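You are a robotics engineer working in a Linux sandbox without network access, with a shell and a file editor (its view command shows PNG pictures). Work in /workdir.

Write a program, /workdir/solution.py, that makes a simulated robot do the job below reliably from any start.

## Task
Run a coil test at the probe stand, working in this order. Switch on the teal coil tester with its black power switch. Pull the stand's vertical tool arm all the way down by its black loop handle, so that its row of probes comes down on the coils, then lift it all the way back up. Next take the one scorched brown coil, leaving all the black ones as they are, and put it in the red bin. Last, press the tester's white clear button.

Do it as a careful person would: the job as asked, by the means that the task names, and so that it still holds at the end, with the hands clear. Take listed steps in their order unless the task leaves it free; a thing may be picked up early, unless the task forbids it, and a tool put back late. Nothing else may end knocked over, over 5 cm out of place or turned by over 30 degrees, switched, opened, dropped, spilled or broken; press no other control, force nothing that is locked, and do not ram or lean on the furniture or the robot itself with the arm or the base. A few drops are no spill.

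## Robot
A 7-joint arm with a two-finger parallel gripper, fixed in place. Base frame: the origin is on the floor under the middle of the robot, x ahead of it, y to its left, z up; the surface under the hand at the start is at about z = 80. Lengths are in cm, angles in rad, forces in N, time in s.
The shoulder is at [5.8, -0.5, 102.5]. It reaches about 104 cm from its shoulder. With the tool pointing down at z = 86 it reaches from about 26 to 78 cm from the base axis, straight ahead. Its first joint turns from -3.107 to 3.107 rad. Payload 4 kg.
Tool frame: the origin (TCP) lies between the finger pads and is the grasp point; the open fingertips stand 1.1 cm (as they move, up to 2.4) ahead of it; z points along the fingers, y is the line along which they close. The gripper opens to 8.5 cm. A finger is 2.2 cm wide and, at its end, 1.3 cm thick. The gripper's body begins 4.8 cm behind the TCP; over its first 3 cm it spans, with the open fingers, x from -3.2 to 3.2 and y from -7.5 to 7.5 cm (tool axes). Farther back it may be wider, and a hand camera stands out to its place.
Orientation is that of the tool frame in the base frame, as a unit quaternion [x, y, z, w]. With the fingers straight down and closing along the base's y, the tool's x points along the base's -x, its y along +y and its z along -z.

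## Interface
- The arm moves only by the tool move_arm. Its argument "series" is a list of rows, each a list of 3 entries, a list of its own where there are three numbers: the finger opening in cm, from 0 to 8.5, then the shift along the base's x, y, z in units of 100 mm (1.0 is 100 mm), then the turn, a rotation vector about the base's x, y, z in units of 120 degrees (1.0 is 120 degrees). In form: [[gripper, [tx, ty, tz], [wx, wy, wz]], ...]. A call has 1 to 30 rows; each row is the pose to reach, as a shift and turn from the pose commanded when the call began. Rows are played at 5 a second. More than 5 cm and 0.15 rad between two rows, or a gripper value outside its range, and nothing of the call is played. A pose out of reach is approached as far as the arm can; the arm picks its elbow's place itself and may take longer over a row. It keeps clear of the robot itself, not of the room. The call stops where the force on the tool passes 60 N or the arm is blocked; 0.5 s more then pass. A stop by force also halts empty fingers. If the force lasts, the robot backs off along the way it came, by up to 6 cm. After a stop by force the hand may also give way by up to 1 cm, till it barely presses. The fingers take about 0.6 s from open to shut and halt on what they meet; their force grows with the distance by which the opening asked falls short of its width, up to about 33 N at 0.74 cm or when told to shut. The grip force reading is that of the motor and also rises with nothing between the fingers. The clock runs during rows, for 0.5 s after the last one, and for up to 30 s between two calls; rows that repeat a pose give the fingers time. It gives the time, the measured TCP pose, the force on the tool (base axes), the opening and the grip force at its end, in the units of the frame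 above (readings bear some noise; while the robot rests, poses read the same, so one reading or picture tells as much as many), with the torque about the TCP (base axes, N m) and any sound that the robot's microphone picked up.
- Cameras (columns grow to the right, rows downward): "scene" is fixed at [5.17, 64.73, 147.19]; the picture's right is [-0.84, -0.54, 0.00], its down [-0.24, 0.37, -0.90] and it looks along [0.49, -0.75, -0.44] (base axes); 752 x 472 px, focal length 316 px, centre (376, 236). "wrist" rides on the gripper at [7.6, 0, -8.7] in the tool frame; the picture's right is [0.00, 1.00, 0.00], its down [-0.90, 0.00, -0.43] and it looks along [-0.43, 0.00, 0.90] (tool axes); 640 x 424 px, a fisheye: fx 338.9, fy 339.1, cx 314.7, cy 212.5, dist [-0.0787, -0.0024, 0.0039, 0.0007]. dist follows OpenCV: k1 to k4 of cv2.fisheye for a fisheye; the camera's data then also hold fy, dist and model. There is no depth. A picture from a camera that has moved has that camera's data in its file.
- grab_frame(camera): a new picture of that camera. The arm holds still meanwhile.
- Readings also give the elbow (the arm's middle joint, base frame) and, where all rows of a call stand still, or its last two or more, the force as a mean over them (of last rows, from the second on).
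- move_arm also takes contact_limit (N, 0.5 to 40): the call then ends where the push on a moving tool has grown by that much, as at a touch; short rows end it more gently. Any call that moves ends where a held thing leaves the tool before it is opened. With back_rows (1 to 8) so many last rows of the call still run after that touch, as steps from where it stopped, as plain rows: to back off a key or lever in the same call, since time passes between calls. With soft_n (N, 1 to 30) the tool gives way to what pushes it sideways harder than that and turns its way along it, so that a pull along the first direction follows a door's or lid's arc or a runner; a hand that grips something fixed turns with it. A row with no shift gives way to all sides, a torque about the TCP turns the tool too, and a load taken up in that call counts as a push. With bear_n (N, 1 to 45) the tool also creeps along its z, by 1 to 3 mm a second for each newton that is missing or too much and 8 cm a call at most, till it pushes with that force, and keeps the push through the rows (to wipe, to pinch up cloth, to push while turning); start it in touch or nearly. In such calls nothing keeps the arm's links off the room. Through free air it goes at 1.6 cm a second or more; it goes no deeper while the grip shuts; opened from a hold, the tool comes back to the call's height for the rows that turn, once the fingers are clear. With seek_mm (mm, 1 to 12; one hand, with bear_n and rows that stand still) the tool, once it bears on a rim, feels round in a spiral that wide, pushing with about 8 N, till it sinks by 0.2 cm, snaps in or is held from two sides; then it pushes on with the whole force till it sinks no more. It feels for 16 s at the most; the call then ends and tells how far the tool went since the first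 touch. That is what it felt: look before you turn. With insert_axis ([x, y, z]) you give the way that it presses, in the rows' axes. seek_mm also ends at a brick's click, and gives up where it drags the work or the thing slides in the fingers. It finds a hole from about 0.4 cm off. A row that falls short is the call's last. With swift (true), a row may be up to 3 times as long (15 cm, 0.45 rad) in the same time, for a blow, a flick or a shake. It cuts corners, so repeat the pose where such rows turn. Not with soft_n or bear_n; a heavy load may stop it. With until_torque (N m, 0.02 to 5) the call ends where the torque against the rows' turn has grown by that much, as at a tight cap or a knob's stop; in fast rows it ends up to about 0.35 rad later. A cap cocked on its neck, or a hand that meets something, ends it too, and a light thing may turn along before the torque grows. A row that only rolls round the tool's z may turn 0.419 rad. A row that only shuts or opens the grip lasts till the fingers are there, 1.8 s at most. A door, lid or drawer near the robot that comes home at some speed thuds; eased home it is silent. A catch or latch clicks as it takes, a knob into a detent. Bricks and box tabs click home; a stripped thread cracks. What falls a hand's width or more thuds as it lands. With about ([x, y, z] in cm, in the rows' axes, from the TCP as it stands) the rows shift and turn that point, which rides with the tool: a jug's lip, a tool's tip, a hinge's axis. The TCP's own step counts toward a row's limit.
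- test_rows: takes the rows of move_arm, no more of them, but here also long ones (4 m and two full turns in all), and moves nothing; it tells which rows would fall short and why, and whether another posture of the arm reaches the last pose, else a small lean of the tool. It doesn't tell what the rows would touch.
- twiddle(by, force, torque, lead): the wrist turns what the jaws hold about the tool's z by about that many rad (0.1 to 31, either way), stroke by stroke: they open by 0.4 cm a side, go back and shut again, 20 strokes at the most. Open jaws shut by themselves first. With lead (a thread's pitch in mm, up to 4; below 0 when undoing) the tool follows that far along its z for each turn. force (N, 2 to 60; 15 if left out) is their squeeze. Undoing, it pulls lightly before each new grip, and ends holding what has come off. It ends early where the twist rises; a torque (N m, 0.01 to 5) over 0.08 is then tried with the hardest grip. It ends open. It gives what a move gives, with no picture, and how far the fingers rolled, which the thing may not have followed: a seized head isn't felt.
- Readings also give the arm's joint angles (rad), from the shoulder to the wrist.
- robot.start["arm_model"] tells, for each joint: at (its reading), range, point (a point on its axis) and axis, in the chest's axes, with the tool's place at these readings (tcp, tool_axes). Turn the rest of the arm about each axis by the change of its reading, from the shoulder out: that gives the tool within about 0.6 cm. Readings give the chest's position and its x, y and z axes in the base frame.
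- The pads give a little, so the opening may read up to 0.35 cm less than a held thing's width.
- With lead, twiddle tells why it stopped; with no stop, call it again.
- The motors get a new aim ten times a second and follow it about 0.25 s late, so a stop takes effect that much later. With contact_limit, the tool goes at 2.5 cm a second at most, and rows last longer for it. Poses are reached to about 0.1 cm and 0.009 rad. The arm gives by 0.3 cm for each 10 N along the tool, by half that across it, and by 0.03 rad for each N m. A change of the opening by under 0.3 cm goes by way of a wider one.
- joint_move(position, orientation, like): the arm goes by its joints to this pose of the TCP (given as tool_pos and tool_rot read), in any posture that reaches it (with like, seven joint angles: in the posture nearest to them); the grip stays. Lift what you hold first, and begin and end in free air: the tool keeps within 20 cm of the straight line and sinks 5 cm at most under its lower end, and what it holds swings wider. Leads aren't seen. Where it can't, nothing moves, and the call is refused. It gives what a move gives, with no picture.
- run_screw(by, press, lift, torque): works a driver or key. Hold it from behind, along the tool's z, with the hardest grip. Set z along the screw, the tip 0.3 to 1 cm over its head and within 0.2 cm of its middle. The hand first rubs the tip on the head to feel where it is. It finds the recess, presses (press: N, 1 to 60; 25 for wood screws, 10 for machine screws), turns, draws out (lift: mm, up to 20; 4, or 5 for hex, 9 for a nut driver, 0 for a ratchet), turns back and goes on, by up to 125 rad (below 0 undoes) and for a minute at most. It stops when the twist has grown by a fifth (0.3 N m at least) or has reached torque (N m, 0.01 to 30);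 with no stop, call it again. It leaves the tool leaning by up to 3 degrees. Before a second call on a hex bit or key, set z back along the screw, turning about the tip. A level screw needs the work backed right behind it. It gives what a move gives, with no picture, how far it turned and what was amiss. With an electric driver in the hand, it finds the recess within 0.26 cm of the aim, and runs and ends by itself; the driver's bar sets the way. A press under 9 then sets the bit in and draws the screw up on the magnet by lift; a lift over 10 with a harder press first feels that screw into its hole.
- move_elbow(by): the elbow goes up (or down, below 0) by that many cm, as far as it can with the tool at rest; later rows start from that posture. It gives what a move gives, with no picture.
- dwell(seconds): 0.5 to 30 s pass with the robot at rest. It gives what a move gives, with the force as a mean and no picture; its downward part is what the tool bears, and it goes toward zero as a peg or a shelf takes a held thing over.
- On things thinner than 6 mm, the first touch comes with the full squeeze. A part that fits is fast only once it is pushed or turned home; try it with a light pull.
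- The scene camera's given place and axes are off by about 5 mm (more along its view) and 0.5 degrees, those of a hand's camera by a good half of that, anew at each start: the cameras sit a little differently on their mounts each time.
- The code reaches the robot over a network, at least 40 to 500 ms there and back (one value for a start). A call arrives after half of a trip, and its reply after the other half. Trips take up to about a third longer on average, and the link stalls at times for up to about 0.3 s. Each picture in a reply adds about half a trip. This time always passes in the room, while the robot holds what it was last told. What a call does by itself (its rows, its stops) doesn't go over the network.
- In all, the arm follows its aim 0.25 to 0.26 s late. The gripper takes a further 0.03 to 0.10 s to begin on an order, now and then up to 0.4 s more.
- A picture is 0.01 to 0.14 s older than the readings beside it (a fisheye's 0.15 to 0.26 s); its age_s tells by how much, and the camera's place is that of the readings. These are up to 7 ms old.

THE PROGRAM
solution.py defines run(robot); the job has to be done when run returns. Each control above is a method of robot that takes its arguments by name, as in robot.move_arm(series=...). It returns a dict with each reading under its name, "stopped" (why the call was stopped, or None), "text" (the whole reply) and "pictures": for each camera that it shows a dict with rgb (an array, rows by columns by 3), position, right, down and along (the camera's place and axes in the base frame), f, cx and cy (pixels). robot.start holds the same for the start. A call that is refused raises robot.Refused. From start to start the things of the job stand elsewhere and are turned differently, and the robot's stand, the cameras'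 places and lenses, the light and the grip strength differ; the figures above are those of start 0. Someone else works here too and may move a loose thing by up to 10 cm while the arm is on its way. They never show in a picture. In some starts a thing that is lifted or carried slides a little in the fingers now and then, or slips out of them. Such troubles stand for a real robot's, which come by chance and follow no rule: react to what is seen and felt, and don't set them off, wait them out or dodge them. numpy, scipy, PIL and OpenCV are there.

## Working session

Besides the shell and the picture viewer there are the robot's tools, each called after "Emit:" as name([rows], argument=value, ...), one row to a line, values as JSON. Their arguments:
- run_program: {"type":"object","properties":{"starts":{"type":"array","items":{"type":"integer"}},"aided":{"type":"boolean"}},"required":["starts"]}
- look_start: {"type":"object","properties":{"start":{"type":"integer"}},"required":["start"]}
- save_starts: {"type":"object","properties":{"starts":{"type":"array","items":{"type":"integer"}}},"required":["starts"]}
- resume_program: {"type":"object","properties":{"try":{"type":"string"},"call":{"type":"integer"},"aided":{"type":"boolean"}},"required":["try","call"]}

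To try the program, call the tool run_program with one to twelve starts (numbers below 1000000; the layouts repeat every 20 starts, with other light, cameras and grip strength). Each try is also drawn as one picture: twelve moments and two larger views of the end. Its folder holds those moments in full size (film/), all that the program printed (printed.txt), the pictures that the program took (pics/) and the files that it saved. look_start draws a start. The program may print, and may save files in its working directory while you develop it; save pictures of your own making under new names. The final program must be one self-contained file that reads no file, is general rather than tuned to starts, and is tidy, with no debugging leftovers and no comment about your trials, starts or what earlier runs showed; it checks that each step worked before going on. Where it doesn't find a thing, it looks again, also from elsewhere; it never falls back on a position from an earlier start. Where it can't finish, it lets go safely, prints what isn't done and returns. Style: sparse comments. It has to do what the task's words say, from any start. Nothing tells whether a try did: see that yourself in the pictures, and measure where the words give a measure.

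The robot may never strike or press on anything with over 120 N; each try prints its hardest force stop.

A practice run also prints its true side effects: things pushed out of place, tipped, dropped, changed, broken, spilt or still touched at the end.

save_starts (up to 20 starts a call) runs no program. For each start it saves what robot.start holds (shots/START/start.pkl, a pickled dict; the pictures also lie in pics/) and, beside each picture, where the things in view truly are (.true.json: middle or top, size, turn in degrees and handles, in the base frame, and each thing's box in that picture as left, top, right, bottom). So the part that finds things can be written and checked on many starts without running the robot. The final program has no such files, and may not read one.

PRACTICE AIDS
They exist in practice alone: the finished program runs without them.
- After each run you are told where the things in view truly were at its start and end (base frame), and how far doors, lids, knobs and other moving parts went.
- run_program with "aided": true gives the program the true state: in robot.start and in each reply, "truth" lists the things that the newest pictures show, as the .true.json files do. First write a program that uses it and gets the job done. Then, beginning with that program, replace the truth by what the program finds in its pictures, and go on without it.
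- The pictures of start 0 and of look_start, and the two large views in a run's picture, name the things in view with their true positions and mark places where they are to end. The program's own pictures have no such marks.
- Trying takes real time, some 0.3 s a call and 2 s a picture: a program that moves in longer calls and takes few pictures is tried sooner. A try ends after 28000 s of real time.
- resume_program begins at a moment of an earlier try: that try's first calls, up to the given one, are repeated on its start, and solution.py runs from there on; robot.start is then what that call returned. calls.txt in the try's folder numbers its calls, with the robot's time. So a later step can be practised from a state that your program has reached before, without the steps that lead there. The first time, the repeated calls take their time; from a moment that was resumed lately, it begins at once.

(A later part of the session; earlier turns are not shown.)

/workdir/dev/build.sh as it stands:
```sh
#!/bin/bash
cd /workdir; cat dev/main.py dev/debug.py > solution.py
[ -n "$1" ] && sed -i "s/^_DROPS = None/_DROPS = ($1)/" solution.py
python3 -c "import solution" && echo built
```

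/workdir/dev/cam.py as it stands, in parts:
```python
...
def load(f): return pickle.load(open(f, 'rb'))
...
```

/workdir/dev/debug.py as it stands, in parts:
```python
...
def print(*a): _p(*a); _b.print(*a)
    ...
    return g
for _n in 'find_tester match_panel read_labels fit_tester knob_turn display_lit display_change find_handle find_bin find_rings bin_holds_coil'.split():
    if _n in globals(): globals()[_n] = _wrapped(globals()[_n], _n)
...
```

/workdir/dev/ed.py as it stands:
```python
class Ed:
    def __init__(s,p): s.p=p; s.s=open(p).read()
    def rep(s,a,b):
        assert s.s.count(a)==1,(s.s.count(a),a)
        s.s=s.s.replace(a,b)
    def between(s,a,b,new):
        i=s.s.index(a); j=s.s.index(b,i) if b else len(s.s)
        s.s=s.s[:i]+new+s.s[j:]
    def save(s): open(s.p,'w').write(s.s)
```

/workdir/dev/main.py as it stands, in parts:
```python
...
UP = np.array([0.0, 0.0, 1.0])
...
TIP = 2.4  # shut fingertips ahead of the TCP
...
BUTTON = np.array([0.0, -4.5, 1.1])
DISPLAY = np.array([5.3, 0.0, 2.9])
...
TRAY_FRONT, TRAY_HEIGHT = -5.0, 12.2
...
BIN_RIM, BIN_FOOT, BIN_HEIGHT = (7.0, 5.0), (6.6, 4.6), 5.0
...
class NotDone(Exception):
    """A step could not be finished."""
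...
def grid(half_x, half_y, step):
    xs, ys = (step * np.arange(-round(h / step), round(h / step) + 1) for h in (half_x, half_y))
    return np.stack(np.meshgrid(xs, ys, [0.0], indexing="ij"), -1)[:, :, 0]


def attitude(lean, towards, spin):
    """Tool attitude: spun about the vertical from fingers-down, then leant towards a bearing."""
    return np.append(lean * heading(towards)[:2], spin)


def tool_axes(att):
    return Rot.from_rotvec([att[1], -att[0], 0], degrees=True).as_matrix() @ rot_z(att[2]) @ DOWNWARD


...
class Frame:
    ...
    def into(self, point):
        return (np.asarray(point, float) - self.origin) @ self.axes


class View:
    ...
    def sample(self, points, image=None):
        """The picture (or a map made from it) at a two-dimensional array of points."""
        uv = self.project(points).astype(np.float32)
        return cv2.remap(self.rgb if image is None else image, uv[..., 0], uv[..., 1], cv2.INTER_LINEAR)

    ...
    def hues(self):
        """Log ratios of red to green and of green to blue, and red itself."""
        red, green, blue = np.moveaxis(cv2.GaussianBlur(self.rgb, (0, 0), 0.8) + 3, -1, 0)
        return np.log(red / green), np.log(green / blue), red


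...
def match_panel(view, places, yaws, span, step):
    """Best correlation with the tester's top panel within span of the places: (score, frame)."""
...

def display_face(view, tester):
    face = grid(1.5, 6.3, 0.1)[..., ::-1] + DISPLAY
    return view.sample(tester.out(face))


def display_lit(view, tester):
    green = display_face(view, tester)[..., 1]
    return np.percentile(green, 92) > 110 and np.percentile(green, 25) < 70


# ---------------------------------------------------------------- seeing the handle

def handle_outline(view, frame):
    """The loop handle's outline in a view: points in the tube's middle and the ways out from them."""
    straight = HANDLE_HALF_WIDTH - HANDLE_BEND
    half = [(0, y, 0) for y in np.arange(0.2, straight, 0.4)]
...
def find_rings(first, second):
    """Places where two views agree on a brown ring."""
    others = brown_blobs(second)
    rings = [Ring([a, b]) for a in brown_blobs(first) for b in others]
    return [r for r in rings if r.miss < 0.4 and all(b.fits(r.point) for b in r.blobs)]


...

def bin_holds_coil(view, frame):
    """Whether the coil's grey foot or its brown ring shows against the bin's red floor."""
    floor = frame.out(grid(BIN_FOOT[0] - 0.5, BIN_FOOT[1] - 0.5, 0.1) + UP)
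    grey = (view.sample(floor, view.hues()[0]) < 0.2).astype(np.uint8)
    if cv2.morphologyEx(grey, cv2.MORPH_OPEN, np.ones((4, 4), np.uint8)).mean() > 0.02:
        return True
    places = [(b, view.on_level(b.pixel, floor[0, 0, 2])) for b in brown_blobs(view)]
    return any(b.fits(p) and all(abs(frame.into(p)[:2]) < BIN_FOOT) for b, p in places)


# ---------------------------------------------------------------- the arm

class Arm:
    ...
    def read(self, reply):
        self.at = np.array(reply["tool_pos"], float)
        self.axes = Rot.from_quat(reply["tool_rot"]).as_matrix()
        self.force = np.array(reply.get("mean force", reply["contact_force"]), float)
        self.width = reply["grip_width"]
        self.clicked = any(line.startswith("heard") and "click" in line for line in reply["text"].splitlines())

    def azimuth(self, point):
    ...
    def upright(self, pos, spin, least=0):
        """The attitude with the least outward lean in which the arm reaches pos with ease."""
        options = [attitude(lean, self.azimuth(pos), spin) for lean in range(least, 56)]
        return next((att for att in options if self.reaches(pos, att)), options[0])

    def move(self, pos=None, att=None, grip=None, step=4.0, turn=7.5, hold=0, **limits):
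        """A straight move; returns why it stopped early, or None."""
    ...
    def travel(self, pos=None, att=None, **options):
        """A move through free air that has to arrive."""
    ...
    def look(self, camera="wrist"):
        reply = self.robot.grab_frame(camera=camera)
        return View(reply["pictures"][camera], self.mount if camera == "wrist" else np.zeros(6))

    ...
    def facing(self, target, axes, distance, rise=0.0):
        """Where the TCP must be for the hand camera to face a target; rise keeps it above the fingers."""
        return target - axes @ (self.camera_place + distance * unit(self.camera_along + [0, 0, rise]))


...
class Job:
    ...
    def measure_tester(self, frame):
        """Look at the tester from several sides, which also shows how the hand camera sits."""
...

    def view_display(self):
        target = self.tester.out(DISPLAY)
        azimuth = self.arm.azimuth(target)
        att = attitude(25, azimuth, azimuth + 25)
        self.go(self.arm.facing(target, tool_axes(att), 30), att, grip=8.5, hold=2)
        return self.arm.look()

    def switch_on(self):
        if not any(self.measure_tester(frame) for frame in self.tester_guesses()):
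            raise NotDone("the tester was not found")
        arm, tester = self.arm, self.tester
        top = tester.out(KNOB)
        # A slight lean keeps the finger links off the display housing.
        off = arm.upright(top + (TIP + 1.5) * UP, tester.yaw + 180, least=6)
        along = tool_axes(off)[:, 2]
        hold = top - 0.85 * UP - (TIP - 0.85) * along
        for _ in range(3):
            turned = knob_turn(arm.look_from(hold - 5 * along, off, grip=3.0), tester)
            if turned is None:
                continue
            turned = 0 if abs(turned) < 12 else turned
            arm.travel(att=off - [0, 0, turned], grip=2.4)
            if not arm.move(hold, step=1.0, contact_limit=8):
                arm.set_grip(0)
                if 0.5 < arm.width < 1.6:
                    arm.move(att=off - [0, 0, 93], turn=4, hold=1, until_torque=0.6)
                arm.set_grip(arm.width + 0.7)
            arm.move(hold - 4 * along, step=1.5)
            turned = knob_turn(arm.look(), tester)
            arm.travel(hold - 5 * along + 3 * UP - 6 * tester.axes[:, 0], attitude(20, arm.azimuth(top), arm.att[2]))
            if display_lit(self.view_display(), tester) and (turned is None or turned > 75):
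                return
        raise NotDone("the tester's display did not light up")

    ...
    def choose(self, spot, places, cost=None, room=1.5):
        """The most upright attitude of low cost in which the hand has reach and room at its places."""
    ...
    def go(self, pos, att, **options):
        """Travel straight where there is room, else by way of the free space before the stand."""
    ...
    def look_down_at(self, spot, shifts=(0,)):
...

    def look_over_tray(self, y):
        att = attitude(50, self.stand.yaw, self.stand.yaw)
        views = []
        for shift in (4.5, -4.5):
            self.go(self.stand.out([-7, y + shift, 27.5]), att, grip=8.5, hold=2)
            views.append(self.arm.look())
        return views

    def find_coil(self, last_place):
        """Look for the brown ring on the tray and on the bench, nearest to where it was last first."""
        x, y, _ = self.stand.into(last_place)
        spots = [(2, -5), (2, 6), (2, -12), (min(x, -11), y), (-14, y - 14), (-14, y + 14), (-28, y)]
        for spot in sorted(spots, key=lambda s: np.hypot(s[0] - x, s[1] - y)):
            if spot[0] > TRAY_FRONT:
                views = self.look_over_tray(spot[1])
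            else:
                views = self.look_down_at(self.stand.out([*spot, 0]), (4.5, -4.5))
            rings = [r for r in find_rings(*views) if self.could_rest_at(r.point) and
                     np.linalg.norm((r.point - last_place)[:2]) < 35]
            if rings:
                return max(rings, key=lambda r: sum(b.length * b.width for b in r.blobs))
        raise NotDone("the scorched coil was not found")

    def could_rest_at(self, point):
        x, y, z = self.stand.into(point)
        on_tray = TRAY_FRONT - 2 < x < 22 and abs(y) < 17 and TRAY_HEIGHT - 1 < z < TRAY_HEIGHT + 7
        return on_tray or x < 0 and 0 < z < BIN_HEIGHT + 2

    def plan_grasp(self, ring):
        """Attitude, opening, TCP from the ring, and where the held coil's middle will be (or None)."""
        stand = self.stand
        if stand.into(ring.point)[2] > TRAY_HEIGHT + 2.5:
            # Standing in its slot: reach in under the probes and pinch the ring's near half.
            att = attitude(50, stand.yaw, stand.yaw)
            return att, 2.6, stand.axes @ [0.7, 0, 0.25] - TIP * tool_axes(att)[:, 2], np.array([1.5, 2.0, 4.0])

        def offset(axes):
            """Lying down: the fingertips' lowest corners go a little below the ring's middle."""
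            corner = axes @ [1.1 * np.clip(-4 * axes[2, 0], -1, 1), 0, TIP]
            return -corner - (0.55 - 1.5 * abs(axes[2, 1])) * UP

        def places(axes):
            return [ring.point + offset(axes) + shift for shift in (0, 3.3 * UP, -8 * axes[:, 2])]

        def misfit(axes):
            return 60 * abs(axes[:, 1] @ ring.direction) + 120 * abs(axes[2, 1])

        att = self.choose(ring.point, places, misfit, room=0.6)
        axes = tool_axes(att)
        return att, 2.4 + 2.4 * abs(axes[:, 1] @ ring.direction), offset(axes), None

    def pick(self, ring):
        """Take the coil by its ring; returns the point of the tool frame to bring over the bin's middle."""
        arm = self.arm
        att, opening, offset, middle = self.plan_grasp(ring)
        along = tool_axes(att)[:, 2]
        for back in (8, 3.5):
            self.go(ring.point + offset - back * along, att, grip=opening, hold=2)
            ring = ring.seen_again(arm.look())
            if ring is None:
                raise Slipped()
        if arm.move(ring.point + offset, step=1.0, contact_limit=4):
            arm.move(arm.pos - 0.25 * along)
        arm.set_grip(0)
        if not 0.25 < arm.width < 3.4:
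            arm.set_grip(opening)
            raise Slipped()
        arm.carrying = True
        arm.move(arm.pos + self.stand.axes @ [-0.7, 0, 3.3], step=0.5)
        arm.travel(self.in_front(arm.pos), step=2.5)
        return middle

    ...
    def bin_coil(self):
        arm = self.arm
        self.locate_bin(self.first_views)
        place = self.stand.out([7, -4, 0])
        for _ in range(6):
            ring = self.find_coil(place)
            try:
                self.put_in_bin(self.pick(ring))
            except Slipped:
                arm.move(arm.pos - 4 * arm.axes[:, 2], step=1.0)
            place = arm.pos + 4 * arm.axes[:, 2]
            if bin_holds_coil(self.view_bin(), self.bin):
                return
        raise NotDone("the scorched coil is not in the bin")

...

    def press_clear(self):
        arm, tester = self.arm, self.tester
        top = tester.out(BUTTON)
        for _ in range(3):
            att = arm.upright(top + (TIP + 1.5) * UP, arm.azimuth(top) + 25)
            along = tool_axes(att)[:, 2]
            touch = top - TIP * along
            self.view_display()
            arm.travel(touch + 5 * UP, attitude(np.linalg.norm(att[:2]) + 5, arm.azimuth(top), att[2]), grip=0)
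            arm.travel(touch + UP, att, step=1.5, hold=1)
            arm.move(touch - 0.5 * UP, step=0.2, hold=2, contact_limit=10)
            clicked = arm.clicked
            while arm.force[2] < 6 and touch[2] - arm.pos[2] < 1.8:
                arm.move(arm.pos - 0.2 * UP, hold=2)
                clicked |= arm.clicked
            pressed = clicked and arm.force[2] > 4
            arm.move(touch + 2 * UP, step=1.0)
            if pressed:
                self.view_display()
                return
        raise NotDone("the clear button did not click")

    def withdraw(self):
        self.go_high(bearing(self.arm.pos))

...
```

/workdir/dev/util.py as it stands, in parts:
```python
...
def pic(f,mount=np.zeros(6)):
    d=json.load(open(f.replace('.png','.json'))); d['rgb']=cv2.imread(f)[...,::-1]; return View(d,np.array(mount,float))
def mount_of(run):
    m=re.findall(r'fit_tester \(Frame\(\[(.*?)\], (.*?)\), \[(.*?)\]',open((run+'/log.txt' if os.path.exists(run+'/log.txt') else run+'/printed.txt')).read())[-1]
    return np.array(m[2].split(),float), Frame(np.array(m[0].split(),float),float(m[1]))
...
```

View /workdir/v/b.png

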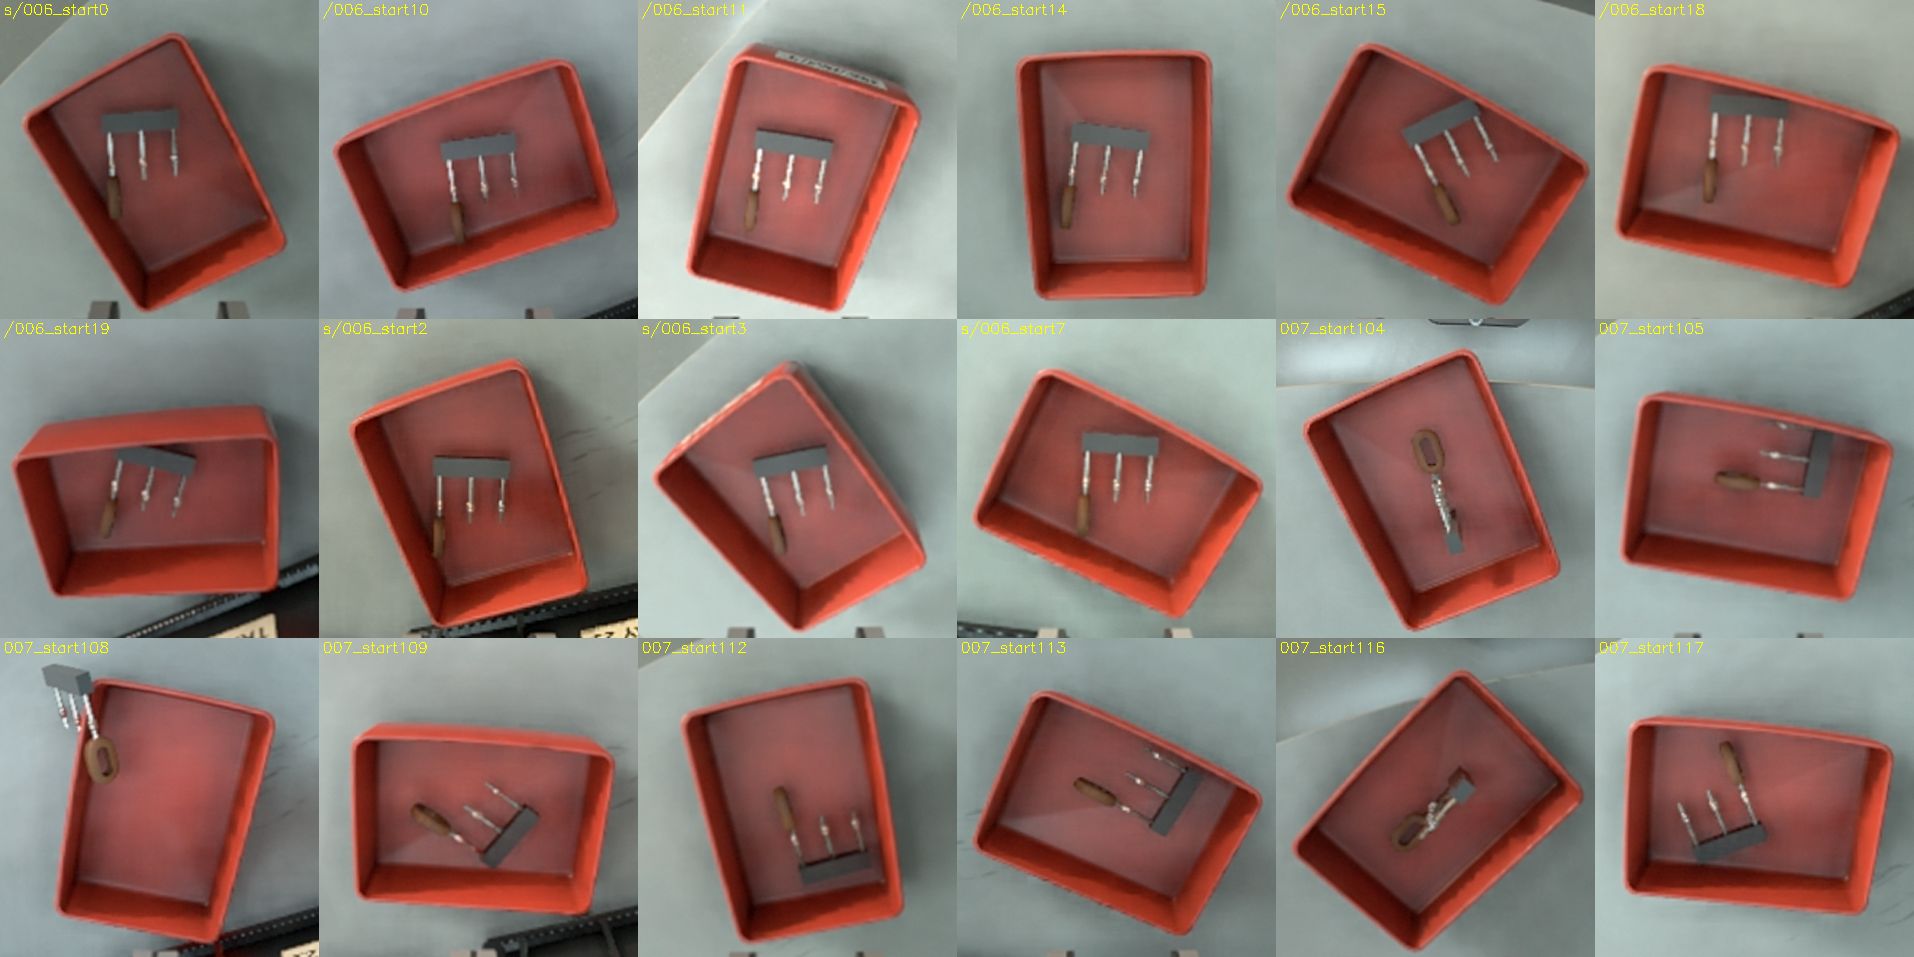

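```bash
cd /workdir/dev && cat > bintest.py <<'EOF'
from util import *
out=pickle.load(open('/workdir/v/binpics.pkl','rb'))
for run,last,npic,frame,res,tr in out:
    pics=[p for p in sorted(glob.glob(run+'/pics/*.png')) if '/000_' not in p]
    v=pic(pics[npic-1],mount_of(run)[0]); F=Frame(*frame)
    opening=F.out(grid(BIN_RIM[0]-0.8,BIN_RIM[1]-0.8,0.1)+BIN_HEIGHT*UP)
    warm=v.sample(opening,v.hues()[0])
    print(run[-12:],res,[round((warm<t).sum()*0.01,2) for t in (0.1,0.2,0.3)], np.percentile(warm,[5,20,50]))
ims=[]
for run in sorted(glob.glob('/workdir/runs/007_*')):
    pics=[p for p in sorted(glob.glob(run+'/pics/*.png')) if '/000_' not in p]
    m,T=mount_of(run)
    row=[display_face(pic(p,m),T) for p in (pics[6],pics[-2],pics[-1])]
    ims.append(np.hstack([cv2.copyMakeBorder(r[::-1,::-1,::-1].astype(np.uint8),2,2,2,2,0) for r in row]))
cv2.imwrite('/workdir/v/d.png',cv2.resize(np.vstack(ims),None,fx=2.5,fy=2.5))
EOF
python3 bintest.py
```

```text
s/006_start0 True [np.float64(4.49), np.float64(5.79), np.float64(6.86)] [0.16 0.63 0.78]
/006_start10 True [np.float64(3.69), np.float64(4.84), np.float64(5.83)] [0.24 0.68 0.77]
/006_start11 True [np.float64(3.83), np.float64(5.37), np.float64(6.38)] [0.2  0.59 0.68]
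/006_start14 True [np.float64(4.13), np.float64(5.21), np.float64(6.4)] [0.21 0.59 0.7 ]
/006_start15 True [np.float64(3.49), np.float64(4.69), np.float64(5.59)] [0.27 0.76 0.86]
/006_start18 True [np.float64(2.97), np.float64(4.26), np.float64(5.37)] [0.29 0.65 0.83]
/006_start19 True [np.float64(2.91), np.float64(3.91), np.float64(4.88)] [0.36 0.73 0.9 ]
s/006_start2 True [np.float64(3.44), np.float64(4.38), np.float64(5.31)] [0.3  0.74 0.93]
s/006_start3 True [np.float64(4.38), np.float64(5.68), np.float64(6.97)] [0.16 0.56 0.66]
s/006_start7 True [np.float64(3.87), np.float64(5.19), np.float64(6.08)] [0.21 0.74 0.83]
007_start104 False [np.float64(0.0), np.float64(0.0), np.float64(0.0)] [0.54 0.63 0.69]
007_start104 False [np.float64(0.0), np.float64(0.0), np.float64(0.0)] [0.54 0.64 0.71]
007_start104 False [np.float64(0.0), np.float64(0.0), np.float64(0.0)] [0.55 0.65 0.72]
007_start104 True [np.float64(1.58), np.float64(2.27), np.float64(2.79)] [0.45 0.58 0.65]
007_start105 False [np.float64(0.0), np.float64(0.0), np.float64(0.0)] [0.61 0.69 0.79]
007_start105 True [np.float64(2.79), np.float64(3.78), np.float64(4.77)] [0.35 0.62 0.75]
007_start108 True [np.float64(0.03), np.float64(0.06), np.float64(0.12)] [0.62 0.73 0.83]
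007_start109 True [np.float64(1.81), np.float64(3.06), np.float64(4.19)] [0.41 0.65 0.78]
007_start112 False [np.float64(0.0), np.float64(0.0), np.float64(0.0)] [0.56 0.65 0.78]
007_start112 False [np.float64(0.0), np.float64(0.0), np.float64(0.0)] [0.56 0.63 0.76]
007_start112 True [np.float64(1.76), np.float64(3.18), np.float64(4.57)] [0.35 0.58 0.68]
007_start113 False [np.float64(0.0), np.float64(0.0), np.float64(0.0)] [0.54 0.65 0.72]
007_start113 True [np.float64(3.01), np.float64(3.85), np.float64(5.04)] [0.32 0.54 0.68]
007_start116 False [np.float64(0.0), np.float64(0.0), np.float64(0.0)] [0.62 0.71 0.81]
007_start116 False [np.float64(0.0), np.float64(0.0), np.float64(0.0)] [0.62 0.71 0.82]
007_start116 True [np.float64(0.92), np.float64(1.87), np.float64(2.52)] [0.55 0.66 0.78]
007_start117 True [np.float64(3.3), np.float64(4.54), np.float64(5.97)] [0.24 0.62 0.74]
```

View /workdir/v/d.png

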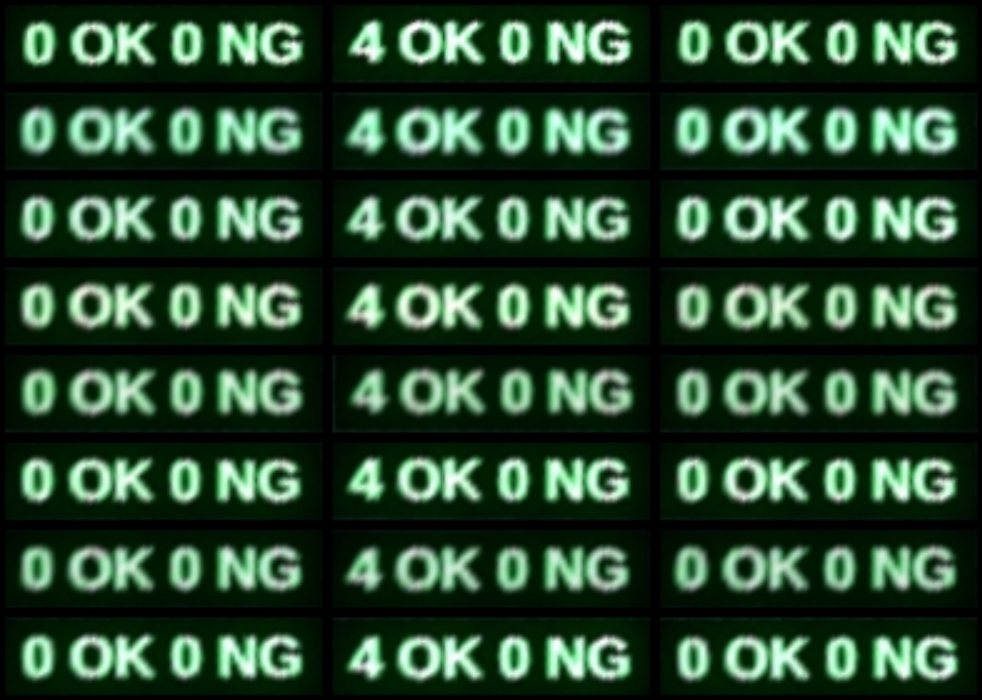

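```bash
cd /workdir && grep -v "reject bin" runs/007_start104/log.txt | sed -n '/^70 picture/,/^128 /p' | sed 's/ q \[[^]]*\]//; s/(blob.*//' | cut -c1-170
```

```text
70 picture wrist
      truth coil part [-2.5, -77.4, 82.3] 43.0 90
    find_bin (1.12, Frame([ 22.   -33.7   79.99], 160.0)) [0.4s]
    bin_holds_coil False [0.0s]
71 t124.3 9 [20.82, -58.67, 101.36] [  1.  -5. -60.] F [0.1, -0.6, 0.2] w 0.0 
72 picture wrist
      truth coil part [-2.5, -77.4, 82.3] 43.0 90
73 t126.0 5 [13.13, -62.88, 101.7] [  1.  -5. -60.] F [-0.3, -0.4, 0.0] w 0.0 
74 picture wrist
      truth coil part [-2.5, -77.4, 82.3] 43.0 90
    find_rings (ring([ -4.11 -78.65  80.26] miss 0.13 dir 47 
    find_coil ring([ -4.11 -78.65  80.26] miss 0.13 dir 47 
    plan_grasp ([ -9.52 -23.12  52.62], 2.69, [-0.24  0.16  2.24], None) [0.5s]
75 t131.4 20 [-3.1, -75.24, 89.62] [ -9. -23.  53.] F [-0.2, -0.2, 0.1] w 2.68 
76 picture wrist
      truth coil part [-2.5, -77.4, 82.3] 43.0 90
    seen_again ring([ -3.99 -78.71  80.3 ] miss 0.26 dir 45 
77 t132.9 4 [-3.71, -77.11, 85.65] [ -9. -23.  53.] F [0.1, -0.5, -0.5] w 2.68 
78 picture wrist
      truth coil part [-2.5, -77.4, 82.3] 43.0 90
    seen_again ring([ -3.96 -78.73  80.3 ] miss 0.29 dir 45 
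79 t135.2 4 [-4.2, -78.28, 82.84] [ -9. -23.  53.] F [-0.4, -0.6, 1.4] w 2.68 STOP stopped in row 4: the force on the tool changed by as much as was asked; the commanded 
80 t136.0 1 [-4.13, -78.24, 83.05] [ -9. -23.  53.] F [-0.7, 0.2, 0.4] w 2.68 
81 t137.8 4 [-4.08, -78.33, 83.47] [ -9. -23.  53.] F [0.6, 0.6, 3.5] w 0.25 
82 t139.8 4 [-4.08, -78.32, 83.48] [ -9. -23.  53.] F [0.0, 0.1, -0.1] w 2.71 
83 t141.2 4 [-3.53, -76.66, 86.7] [ -9. -23.  53.] F [0.5, 0.5, -0.2] w 2.71 
84 t145.6 19 [22.69, -34.21, 101.7] [ -0.  -0. -44.] F [-0.1, 0.3, 0.2] w 2.71 
85 picture wrist
      truth coil part [-2.7, -77.1, 82.3] 53.0 90
    find_bin (1.11, Frame([ 22.   -33.7   79.99], 160.0)) [0.4s]
    bin_holds_coil False [0.0s]
86 t149.7 13 [1.38, -70.72, 99.92] [ -3. -20. -77.] F [-0.0, -0.9, 0.1] w 2.71 
87 picture wrist
      truth coil part [-2.7, -77.1, 82.3] 53.0 90
88 t151.4 5 [-7.34, -72.74, 101.1] [ -3. -20. -77.] F [-0.2, 0.2, 0.1] w 2.71 
89 picture wrist
      truth coil part [-2.7, -77.1, 82.3] 53.0 90
    find_rings (ring([ -3.86 -78.63  80.38] miss 0.01 dir -124 
    find_coil ring([ -3.86 -78.63  80.38] miss 0.01 dir -124 
    plan_grasp ([ -9.45 -23.15  62.8 ], 2.71, [-0.08  0.06  2.14], None) [0.5s]
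90 t156.7 20 [-2.55, -75.55, 89.73] [-10. -23.  63.] F [0.2, -0.4, 0.4] w 2.71 
91 t157.7 2 [-2.59, -75.55, 89.74] [ -9. -23.  63.] F [0.2, -0.1, -0.0] w 2.71 
92 picture wrist
      truth coil part [-2.7, -77.1, 82.3] 53.0 90
    seen_again ring([ -3.83 -78.69  80.3 ] miss 0.03 dir -125 
93 t159.2 4 [-3.19, -77.37, 85.6] [ -9. -23.  63.] F [-0.1, -0.2, -0.5] w 2.71 
94 picture wrist
      truth coil part [-2.7, -77.1, 82.3] 53.0 90
    seen_again ring([ -3.83 -78.67  80.33] miss 0.03 dir -126 
95 t161.3 4 [-3.83, -78.75, 82.67] [-10. -23.  63.] F [-0.4, 1.1, 3.2] w 2.72 
96 t162.9 4 [-4.0, -78.77, 82.71] [-10. -23.  63.] F [-1.0, 1.1, 3.4] w 1.69 
97 t164.9 7 [-4.46, -78.14, 85.84] [-10. -23.  63.] F [-0.2, 0.7, 1.0] w 1.69 
98 t167.0 7 [-4.47, -78.08, 102.11] [-10. -23.  63.] F [0.2, 0.1, 0.2] w 1.69 
99 t170.6 20 [16.15, -44.99, 101.77] [ -2.  -6. -18.] F [1.5, -0.1, -0.4] w 0.03 STOP stopped in row 15: the held thing left the tool; the commanded pose is now the measu
100 t172.0 4 [16.11, -44.66, 105.8] [ -2.  -6. -18.] F [-0.5, -0.2, 0.4] w 0.03 
101 t174.0 7 [22.36, -34.35, 101.78] [ -0.   0. -44.] F [-0.1, -0.0, -0.2] w 0.03 
102 picture wrist
      truth coil part [19.7, -64.0, 82.3] 37.0 90
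    find_bin (1.12, Frame([ 22.   -33.7   79.99], 160.0)) [0.3s]
    bin_holds_coil False [0.0s]
103 t176.1 5 [20.03, -43.35, 101.91] [  0.   0. -57.] F [-0.1, -0.5, -0.1] w 0.03 
104 picture wrist
      truth coil part [19.7, -64.0, 82.3] 37.0 90
105 t177.9 5 [12.54, -47.96, 101.7] [  0.   0. -57.] F [-0.5, -0.4, -0.1] w 0.03 
106 picture wrist
      truth coil part [19.7, -64.0, 82.3] 37.0 90
    find_rings (ring([ 18.35 -66.95  78.41] miss 0.03 dir 48 
107 t179.7 5 [19.77, -42.91, 101.8] [ -0.   0. -57.] F [0.6, 0.7, 0.2] w 0.03 
108 picture wrist
      truth coil part [19.7, -64.0, 82.3] 37.0 90
109 t181.4 5 [12.19, -47.77, 101.77] [ -0.   0. -57.] F [-0.3, -0.1, -0.3] w 0.03 
110 picture wrist
      truth coil part [19.7, -64.0, 82.3] 37.0 90
    find_rings (ring([ 18.29 -67.36  78.03] miss 0.03 dir 58 
111 t183.4 6 [19.63, -61.27, 101.39] [  1.  -5. -61.] F [0.3, -0.3, -0.3] w 0.03 
112 picture wrist
      truth coil part [19.7, -64.0, 82.3] 37.0 90
113 t185.2 5 [11.84, -65.51, 101.73] [  1.  -5. -61.] F [-0.3, -0.4, -0.0] w 0.03 
114 picture wrist
      truth coil part [19.7, -64.0, 82.3] 37.0 90
    find_rings (ring([ 18.17 -65.24  80.29] miss 0.01 dir 36 
    find_coil ring([ 18.17 -65.24  80.29] miss 0.01 dir 36 
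    plan_grasp ([-0.38 -4.99 40.64], 2.58, [-0.19  0.03  1.95], None) [0.1s]
115 t189.3 16 [17.84, -64.65, 90.13] [-1. -5. 41.] F [0.2, 0.3, -0.3] w 2.61 
116 picture wrist
      truth coil part [19.7, -64.0, 82.3] 37.0 90
    seen_again ring([ 18.17 -65.24  80.3 ] miss 0.03 dir 36 
117 t190.8 4 [17.77, -64.97, 85.78] [-1. -5. 41.] F [0.3, -0.5, -0.5] w 2.61 
118 picture wrist
      truth coil part [19.7, -64.0, 82.3] 37.0 90
    seen_again ring([ 18.18 -65.24  80.26] miss 0.02 dir 36 
119 t193.3 4 [17.75, -65.35, 82.55] [-1. -5. 41.] F [0.3, 0.1, 0.9] w 2.61 STOP stopped in row 4: the force on the tool changed by as much as was asked; the commanded pos
120 t194.1 1 [17.74, -65.24, 82.67] [-1. -5. 41.] F [0.0, 0.1, -0.2] w 2.61 
121 t195.7 4 [17.73, -65.24, 82.67] [-1. -5. 41.] F [0.0, -0.0, -0.1] w 1.69 
122 t197.7 7 [17.26, -64.79, 86.08] [-1. -5. 41.] F [0.5, 1.0, -0.7] w 1.69 
123 t199.7 7 [15.6, -63.07, 101.97] [-1. -5. 41.] F [0.5, -0.5, -0.9] w 1.69 
124 t203.1 14 [22.51, -34.25, 101.42] [ -0.   0. -44.] F [-0.3, 0.4, 0.0] w 1.69 
125 picture wrist
      truth coil part [24.1, -36.0, 101.2] 1.0 94
    find_bin (1.12, Frame([ 22.   -33.7   79.99], 158.0)) [0.4s]
    plan_release ([  0.    -0.   -24.26], [ 22.   -33.7   85.89]) [0.0s]
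126 t205.2 5 [22.01, -33.53, 93.8] [ -0.  -0. -24.] F [-0.6, -0.3, -1.1] w 1.69 
127 picture wrist
      truth coil part [24.1, -34.6, 93.6] 18.0 94
    find_bin (0.91, Frame([ 21.8  -33.5   79.99], 158.0)) [0.4s]
128 t209.7 9 [21.93, -33.64, 85.83] [ -0.  -0. -24.] F [0.2, 0.4, 0.1] w 1.69 
```

```bash
cd /workdir/dev && cp main.py main_v3.py && cat > e1.py <<'EOF'
from ed import Ed
e=Ed('main.py')
e.between('def bin_holds_coil','# ---------------------------------------------------------------- the arm','''def bin_holds_coil(view, frame):
    """Whether the coil's grey foot and posts show against the red within the bin's rim."""
    opening = frame.out(grid(BIN_RIM[0] - 1, BIN_RIM[1] - 1, 0.1) + BIN_HEIGHT * UP)
    return (view.sample(opening, view.hues()[0]) < 0.25).mean() > 0.01


''')
e.between('def display_face','# ---------------------------------------------------------------- seeing the handle','''def display_face(view, tester):
    face = grid(1.5, 6.3, 0.1)[..., ::-1] + DISPLAY
    return view.sample(tester.out(face))[..., 1]


def display_lit(face):
    return np.percentile(face, 92) > 110 and np.percentile(face, 25) < 70


def display_changed(before, after):
    first, second = (cv2.GaussianBlur(face / np.percentile(face, 95), (0, 0), 1.0) for face in (before, after))
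    return display_lit(after) and cv2.blur(abs(first - second), (9, 13)).max() > 0.16


''')
e.rep('''        self.clicked = any(line.startswith("heard") and "click" in line for line in reply["text"].splitlines())
''','')
e.rep('''    def view_display(self):
        target = self.tester.out(DISPLAY)
        azimuth = self.arm.azimuth(target)
        att = attitude(25, azimuth, azimuth + 25)
        self.go(self.arm.facing(target, tool_axes(att), 30), att, grip=8.5, hold=2)
        return self.arm.look()
''','''    def view_tester(self):
        target = self.tester.out(DISPLAY)
        azimuth = self.arm.azimuth(target)
        att = attitude(25, azimuth, azimuth + 25)
        self.go(self.arm.facing(target, tool_axes(att), 30), att, grip=8.5, hold=2)
        return self.arm.look()

    def read_display(self):
        return display_face(self.view_tester(), self.tester)
''')
e.rep('if display_lit(self.view_display(), tester) and','if display_lit(self.read_display()) and')
e.between('    def press_clear(self):','    def withdraw(self):','''    def press_clear(self):
        arm = self.arm
        for force in (6, 8, 10):
            view = self.view_tester()
            score, seen = match_panel(view, [self.tester.origin], self.tester.yaw + np.arange(-20, 21, 2), 12, 0.25)
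            if score > 0.65 and np.linalg.norm(seen.origin - self.tester.origin) > 1:
                self.measure_tester(seen)
                view = self.view_tester()
            top = self.tester.out(BUTTON)
            att = arm.upright(top + (TIP + 1.5) * UP, arm.azimuth(top) + 25)
            touch = top - TIP * tool_axes(att)[:, 2]
            arm.travel(touch + 5 * UP, attitude(np.linalg.norm(att[:2]) + 5, arm.azimuth(top), att[2]), grip=0)
            arm.travel(touch + UP, att, step=1.5, hold=1)
            arm.move(touch - 0.5 * UP, step=0.2, hold=2, contact_limit=10)
            while arm.force[2] < force and touch[2] - arm.pos[2] < 1.8:
                arm.move(arm.pos - 0.2 * UP, hold=2)
            arm.move(touch + 2 * UP, step=1.0)
            if display_changed(display_face(view, self.tester), self.read_display()):
                return
        raise NotDone("the count on the display did not clear")

''')
e.between('    def look_over_tray','    def plan_grasp','''    def look_over_tray(self, y):
        att = attitude(50, self.stand.yaw, self.stand.yaw)
        views = []
        for shift in (4.5, -4.5):
            self.go(self.stand.out([-7, np.clip(y, -12, 8) + shift, 27.5]), att, grip=8.5, hold=2)
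            views.append(self.arm.look())
        return views

    def ring_in_sight(self, spot, last_place):
        """Look at a spot of the stand's frame from two sides: the likeliest ring, or None."""
        if spot[0] > TRAY_FRONT:
            views = self.look_over_tray(spot[1])
        else:
            views = self.look_down_at(self.stand.out([*spot, 0]), (4.5, -4.5))
        rings = [r for r in find_rings(*views)
                 if self.could_rest_at(r.point) and np.linalg.norm((r.point - last_place)[:2]) < 40]
        return max(rings, key=lambda r: sum(b.length * b.width for b in r.blobs), default=None)

    def find_coil(self, last_place):
        """Look for the brown ring on the tray and on the bench, nearest to where it was last first."""
        x, y, _ = self.stand.into(last_place)
        spots = [(2, -5), (2, 6), (2, -12), (min(x, -11), y), (-14, y - 18), (-14, y + 18), (-28, y)]
        for spot in sorted(spots, key=lambda s: np.hypot(s[0] - x, s[1] - y)):
            ring = self.ring_in_sight(spot, last_place)
            if ring and np.linalg.norm(self.stand.into(ring.point)[:2] - spot) > 12:
                ring = self.ring_in_sight(self.stand.into(ring.point)[:2], last_place)
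            if ring:
                return ring
        raise NotDone("the scorched coil was not found")

    def could_rest_at(self, point):
        x, y, z = self.stand.into(point)
        on_tray = TRAY_FRONT - 2 < x < 22 and abs(y) < 17 and TRAY_HEIGHT - 1 < z < TRAY_HEIGHT + 7
        return on_tray or x < 0 and -3 < z < BIN_HEIGHT + 2

    def deep_in_bin(self, point):
        return all(abs(self.bin.into(point)) < (*BIN_FOOT, BIN_HEIGHT - 2))

''')
e.rep('return att, 2.4 + 2.4 * abs(axes[:, 1] @ ring.direction), offset(axes), None','return att, opening + 1.5 * abs(axes[:, 1] @ ring.direction), offset(axes), None')
e.rep('''        att = self.choose(ring.point, places, misfit, room=0.6)
        axes = tool_axes(att)
''','''        att = self.choose(ring.point, places, misfit, room=0.6)
        axes = tool_axes(att)
        opening = 1.9 + max(b.width * np.linalg.norm(ring.point - b.view.position) for b in ring.blobs)
''')
e.rep('arm.move(arm.pos - 0.25 * along)','arm.move(arm.pos - 0.15 * along)')
e.rep('''        for _ in range(6):
            ring = self.find_coil(place)
''','''        for _ in range(8):
            ring = self.find_coil(place)
            if self.deep_in_bin(ring.point):
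                return
''')
e.save()
EOF
python3 e1.py && sed -i 's/display_change /display_changed /' debug.py && cat > dtest.py <<'EOF'
from util import *
def ch(before,after):
    first, second = (cv2.GaussianBlur(face / np.percentile(face, 95), (0, 0), 1.0) for face in (before, after))
    return round(float(cv2.blur(abs(first - second), (9, 13)).max()),3)
for run in sorted(glob.glob('/workdir/runs/00[67]_*')):
    pics=[p for p in sorted(glob.glob(run+'/pics/*.png')) if '/000_' not in p]
    m,T=mount_of(run)
    V=[pic(p,m) for p in (pics[6],pics[-2],pics[-1])]
    a,b,c=[display_face(v,T) for v in V]
    s,F=match_panel(V[1],[T.origin],T.yaw+np.arange(-20,21,2),12,0.25)
    print(run[-12:],'changed',ch(b,c),'same',ch(a,c),[bool(display_lit(f)) for f in (a,b,c)],round(s,2),F.origin-T.origin,round(F.yaw-T.yaw))
EOF
python3 dtest.py
```

```text
s/006_start0 changed 0.243 same 0.276 [True, True, True] 0.84 [0. 0. 0.] 0
/006_start10 changed 0.219 same 0.06 [True, True, True] 0.85 [0.25 0.   0.  ] 0
/006_start11 changed 0.201 same 0.069 [True, True, True] 0.85 [0.25 0.   0.  ] 2
/006_start12 changed 0.701 same 0.281 [True, True, True] 0.7 [ 0.5  -0.25  0.  ] 0
/006_start14 changed 0.211 same 0.062 [True, True, True] 0.85 [0.25 0.   0.  ] 2
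/006_start15 changed 0.214 same 0.056 [True, True, True] 0.85 [0. 0. 0.] 2
/006_start18 changed 0.196 same 0.075 [True, True, True] 0.88 [0.25 0.   0.  ] 0
/006_start19 changed 0.25 same 0.047 [True, True, True] 0.84 [0.25 0.   0.  ] 0
s/006_start2 changed 0.267 same 0.135 [True, True, True] 0.86 [0. 0. 0.] 0
s/006_start3 changed 0.214 same 0.262 [True, True, True] 0.87 [0.25 0.   0.  ] 0
s/006_start7 changed 0.2 same 0.059 [True, True, True] 0.86 [0. 0. 0.] 0
s/006_start9 changed nan same nan [True, False, False] 0.3 [-3. -9.  0.] 20
007_start104 changed 0.236 same 0.052 [True, True, True] 0.84 [0.25 0.   0.  ] 0
007_start105 changed 0.228 same 0.066 [True, True, True] 0.86 [0. 0. 0.] 0
007_start108 changed 0.204 same 0.039 [True, True, True] 0.85 [0.25 0.   0.  ] 0
007_start109 changed 0.214 same 0.059 [True, True, True] 0.86 [0.25 0.   0.  ] 2
007_start112 changed 0.292 same 0.057 [True, True, True] 0.86 [ 0.   -0.25  0.  ] 0
007_start113 changed 0.228 same 0.038 [True, True, True] 0.86 [0.25 0.   0.  ] 0
007_start116 changed 0.246 same 0.059 [True, True, True] 0.85 [0.25 0.   0.  ] 0
007_start117 changed 0.224 same 0.076 [True, True, True] 0.86 [0. 0. 0.] 0/workdir/dev/dtest.py:3: RuntimeWarning: invalid value encountered in divide
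  first, second = (cv2.GaussianBlur(face / np.percentile(face, 95), (0, 0), 1.0) for face in (before, after))
```

```bash
cd /workdir/dev && python3 - <<'EOF'
from ed import Ed
e=Ed('main.py')
e.rep('face / np.percentile(face, 95), (0, 0), 1.0) for face in (before, after))','f / (np.percentile(f, 95) + 1), (0, 0), 1.0) for f in (before, after))')
e.rep('.max() > 0.16','.max() > 0.12')
e.save()
EOF
./build.sh
```

```text
built
```

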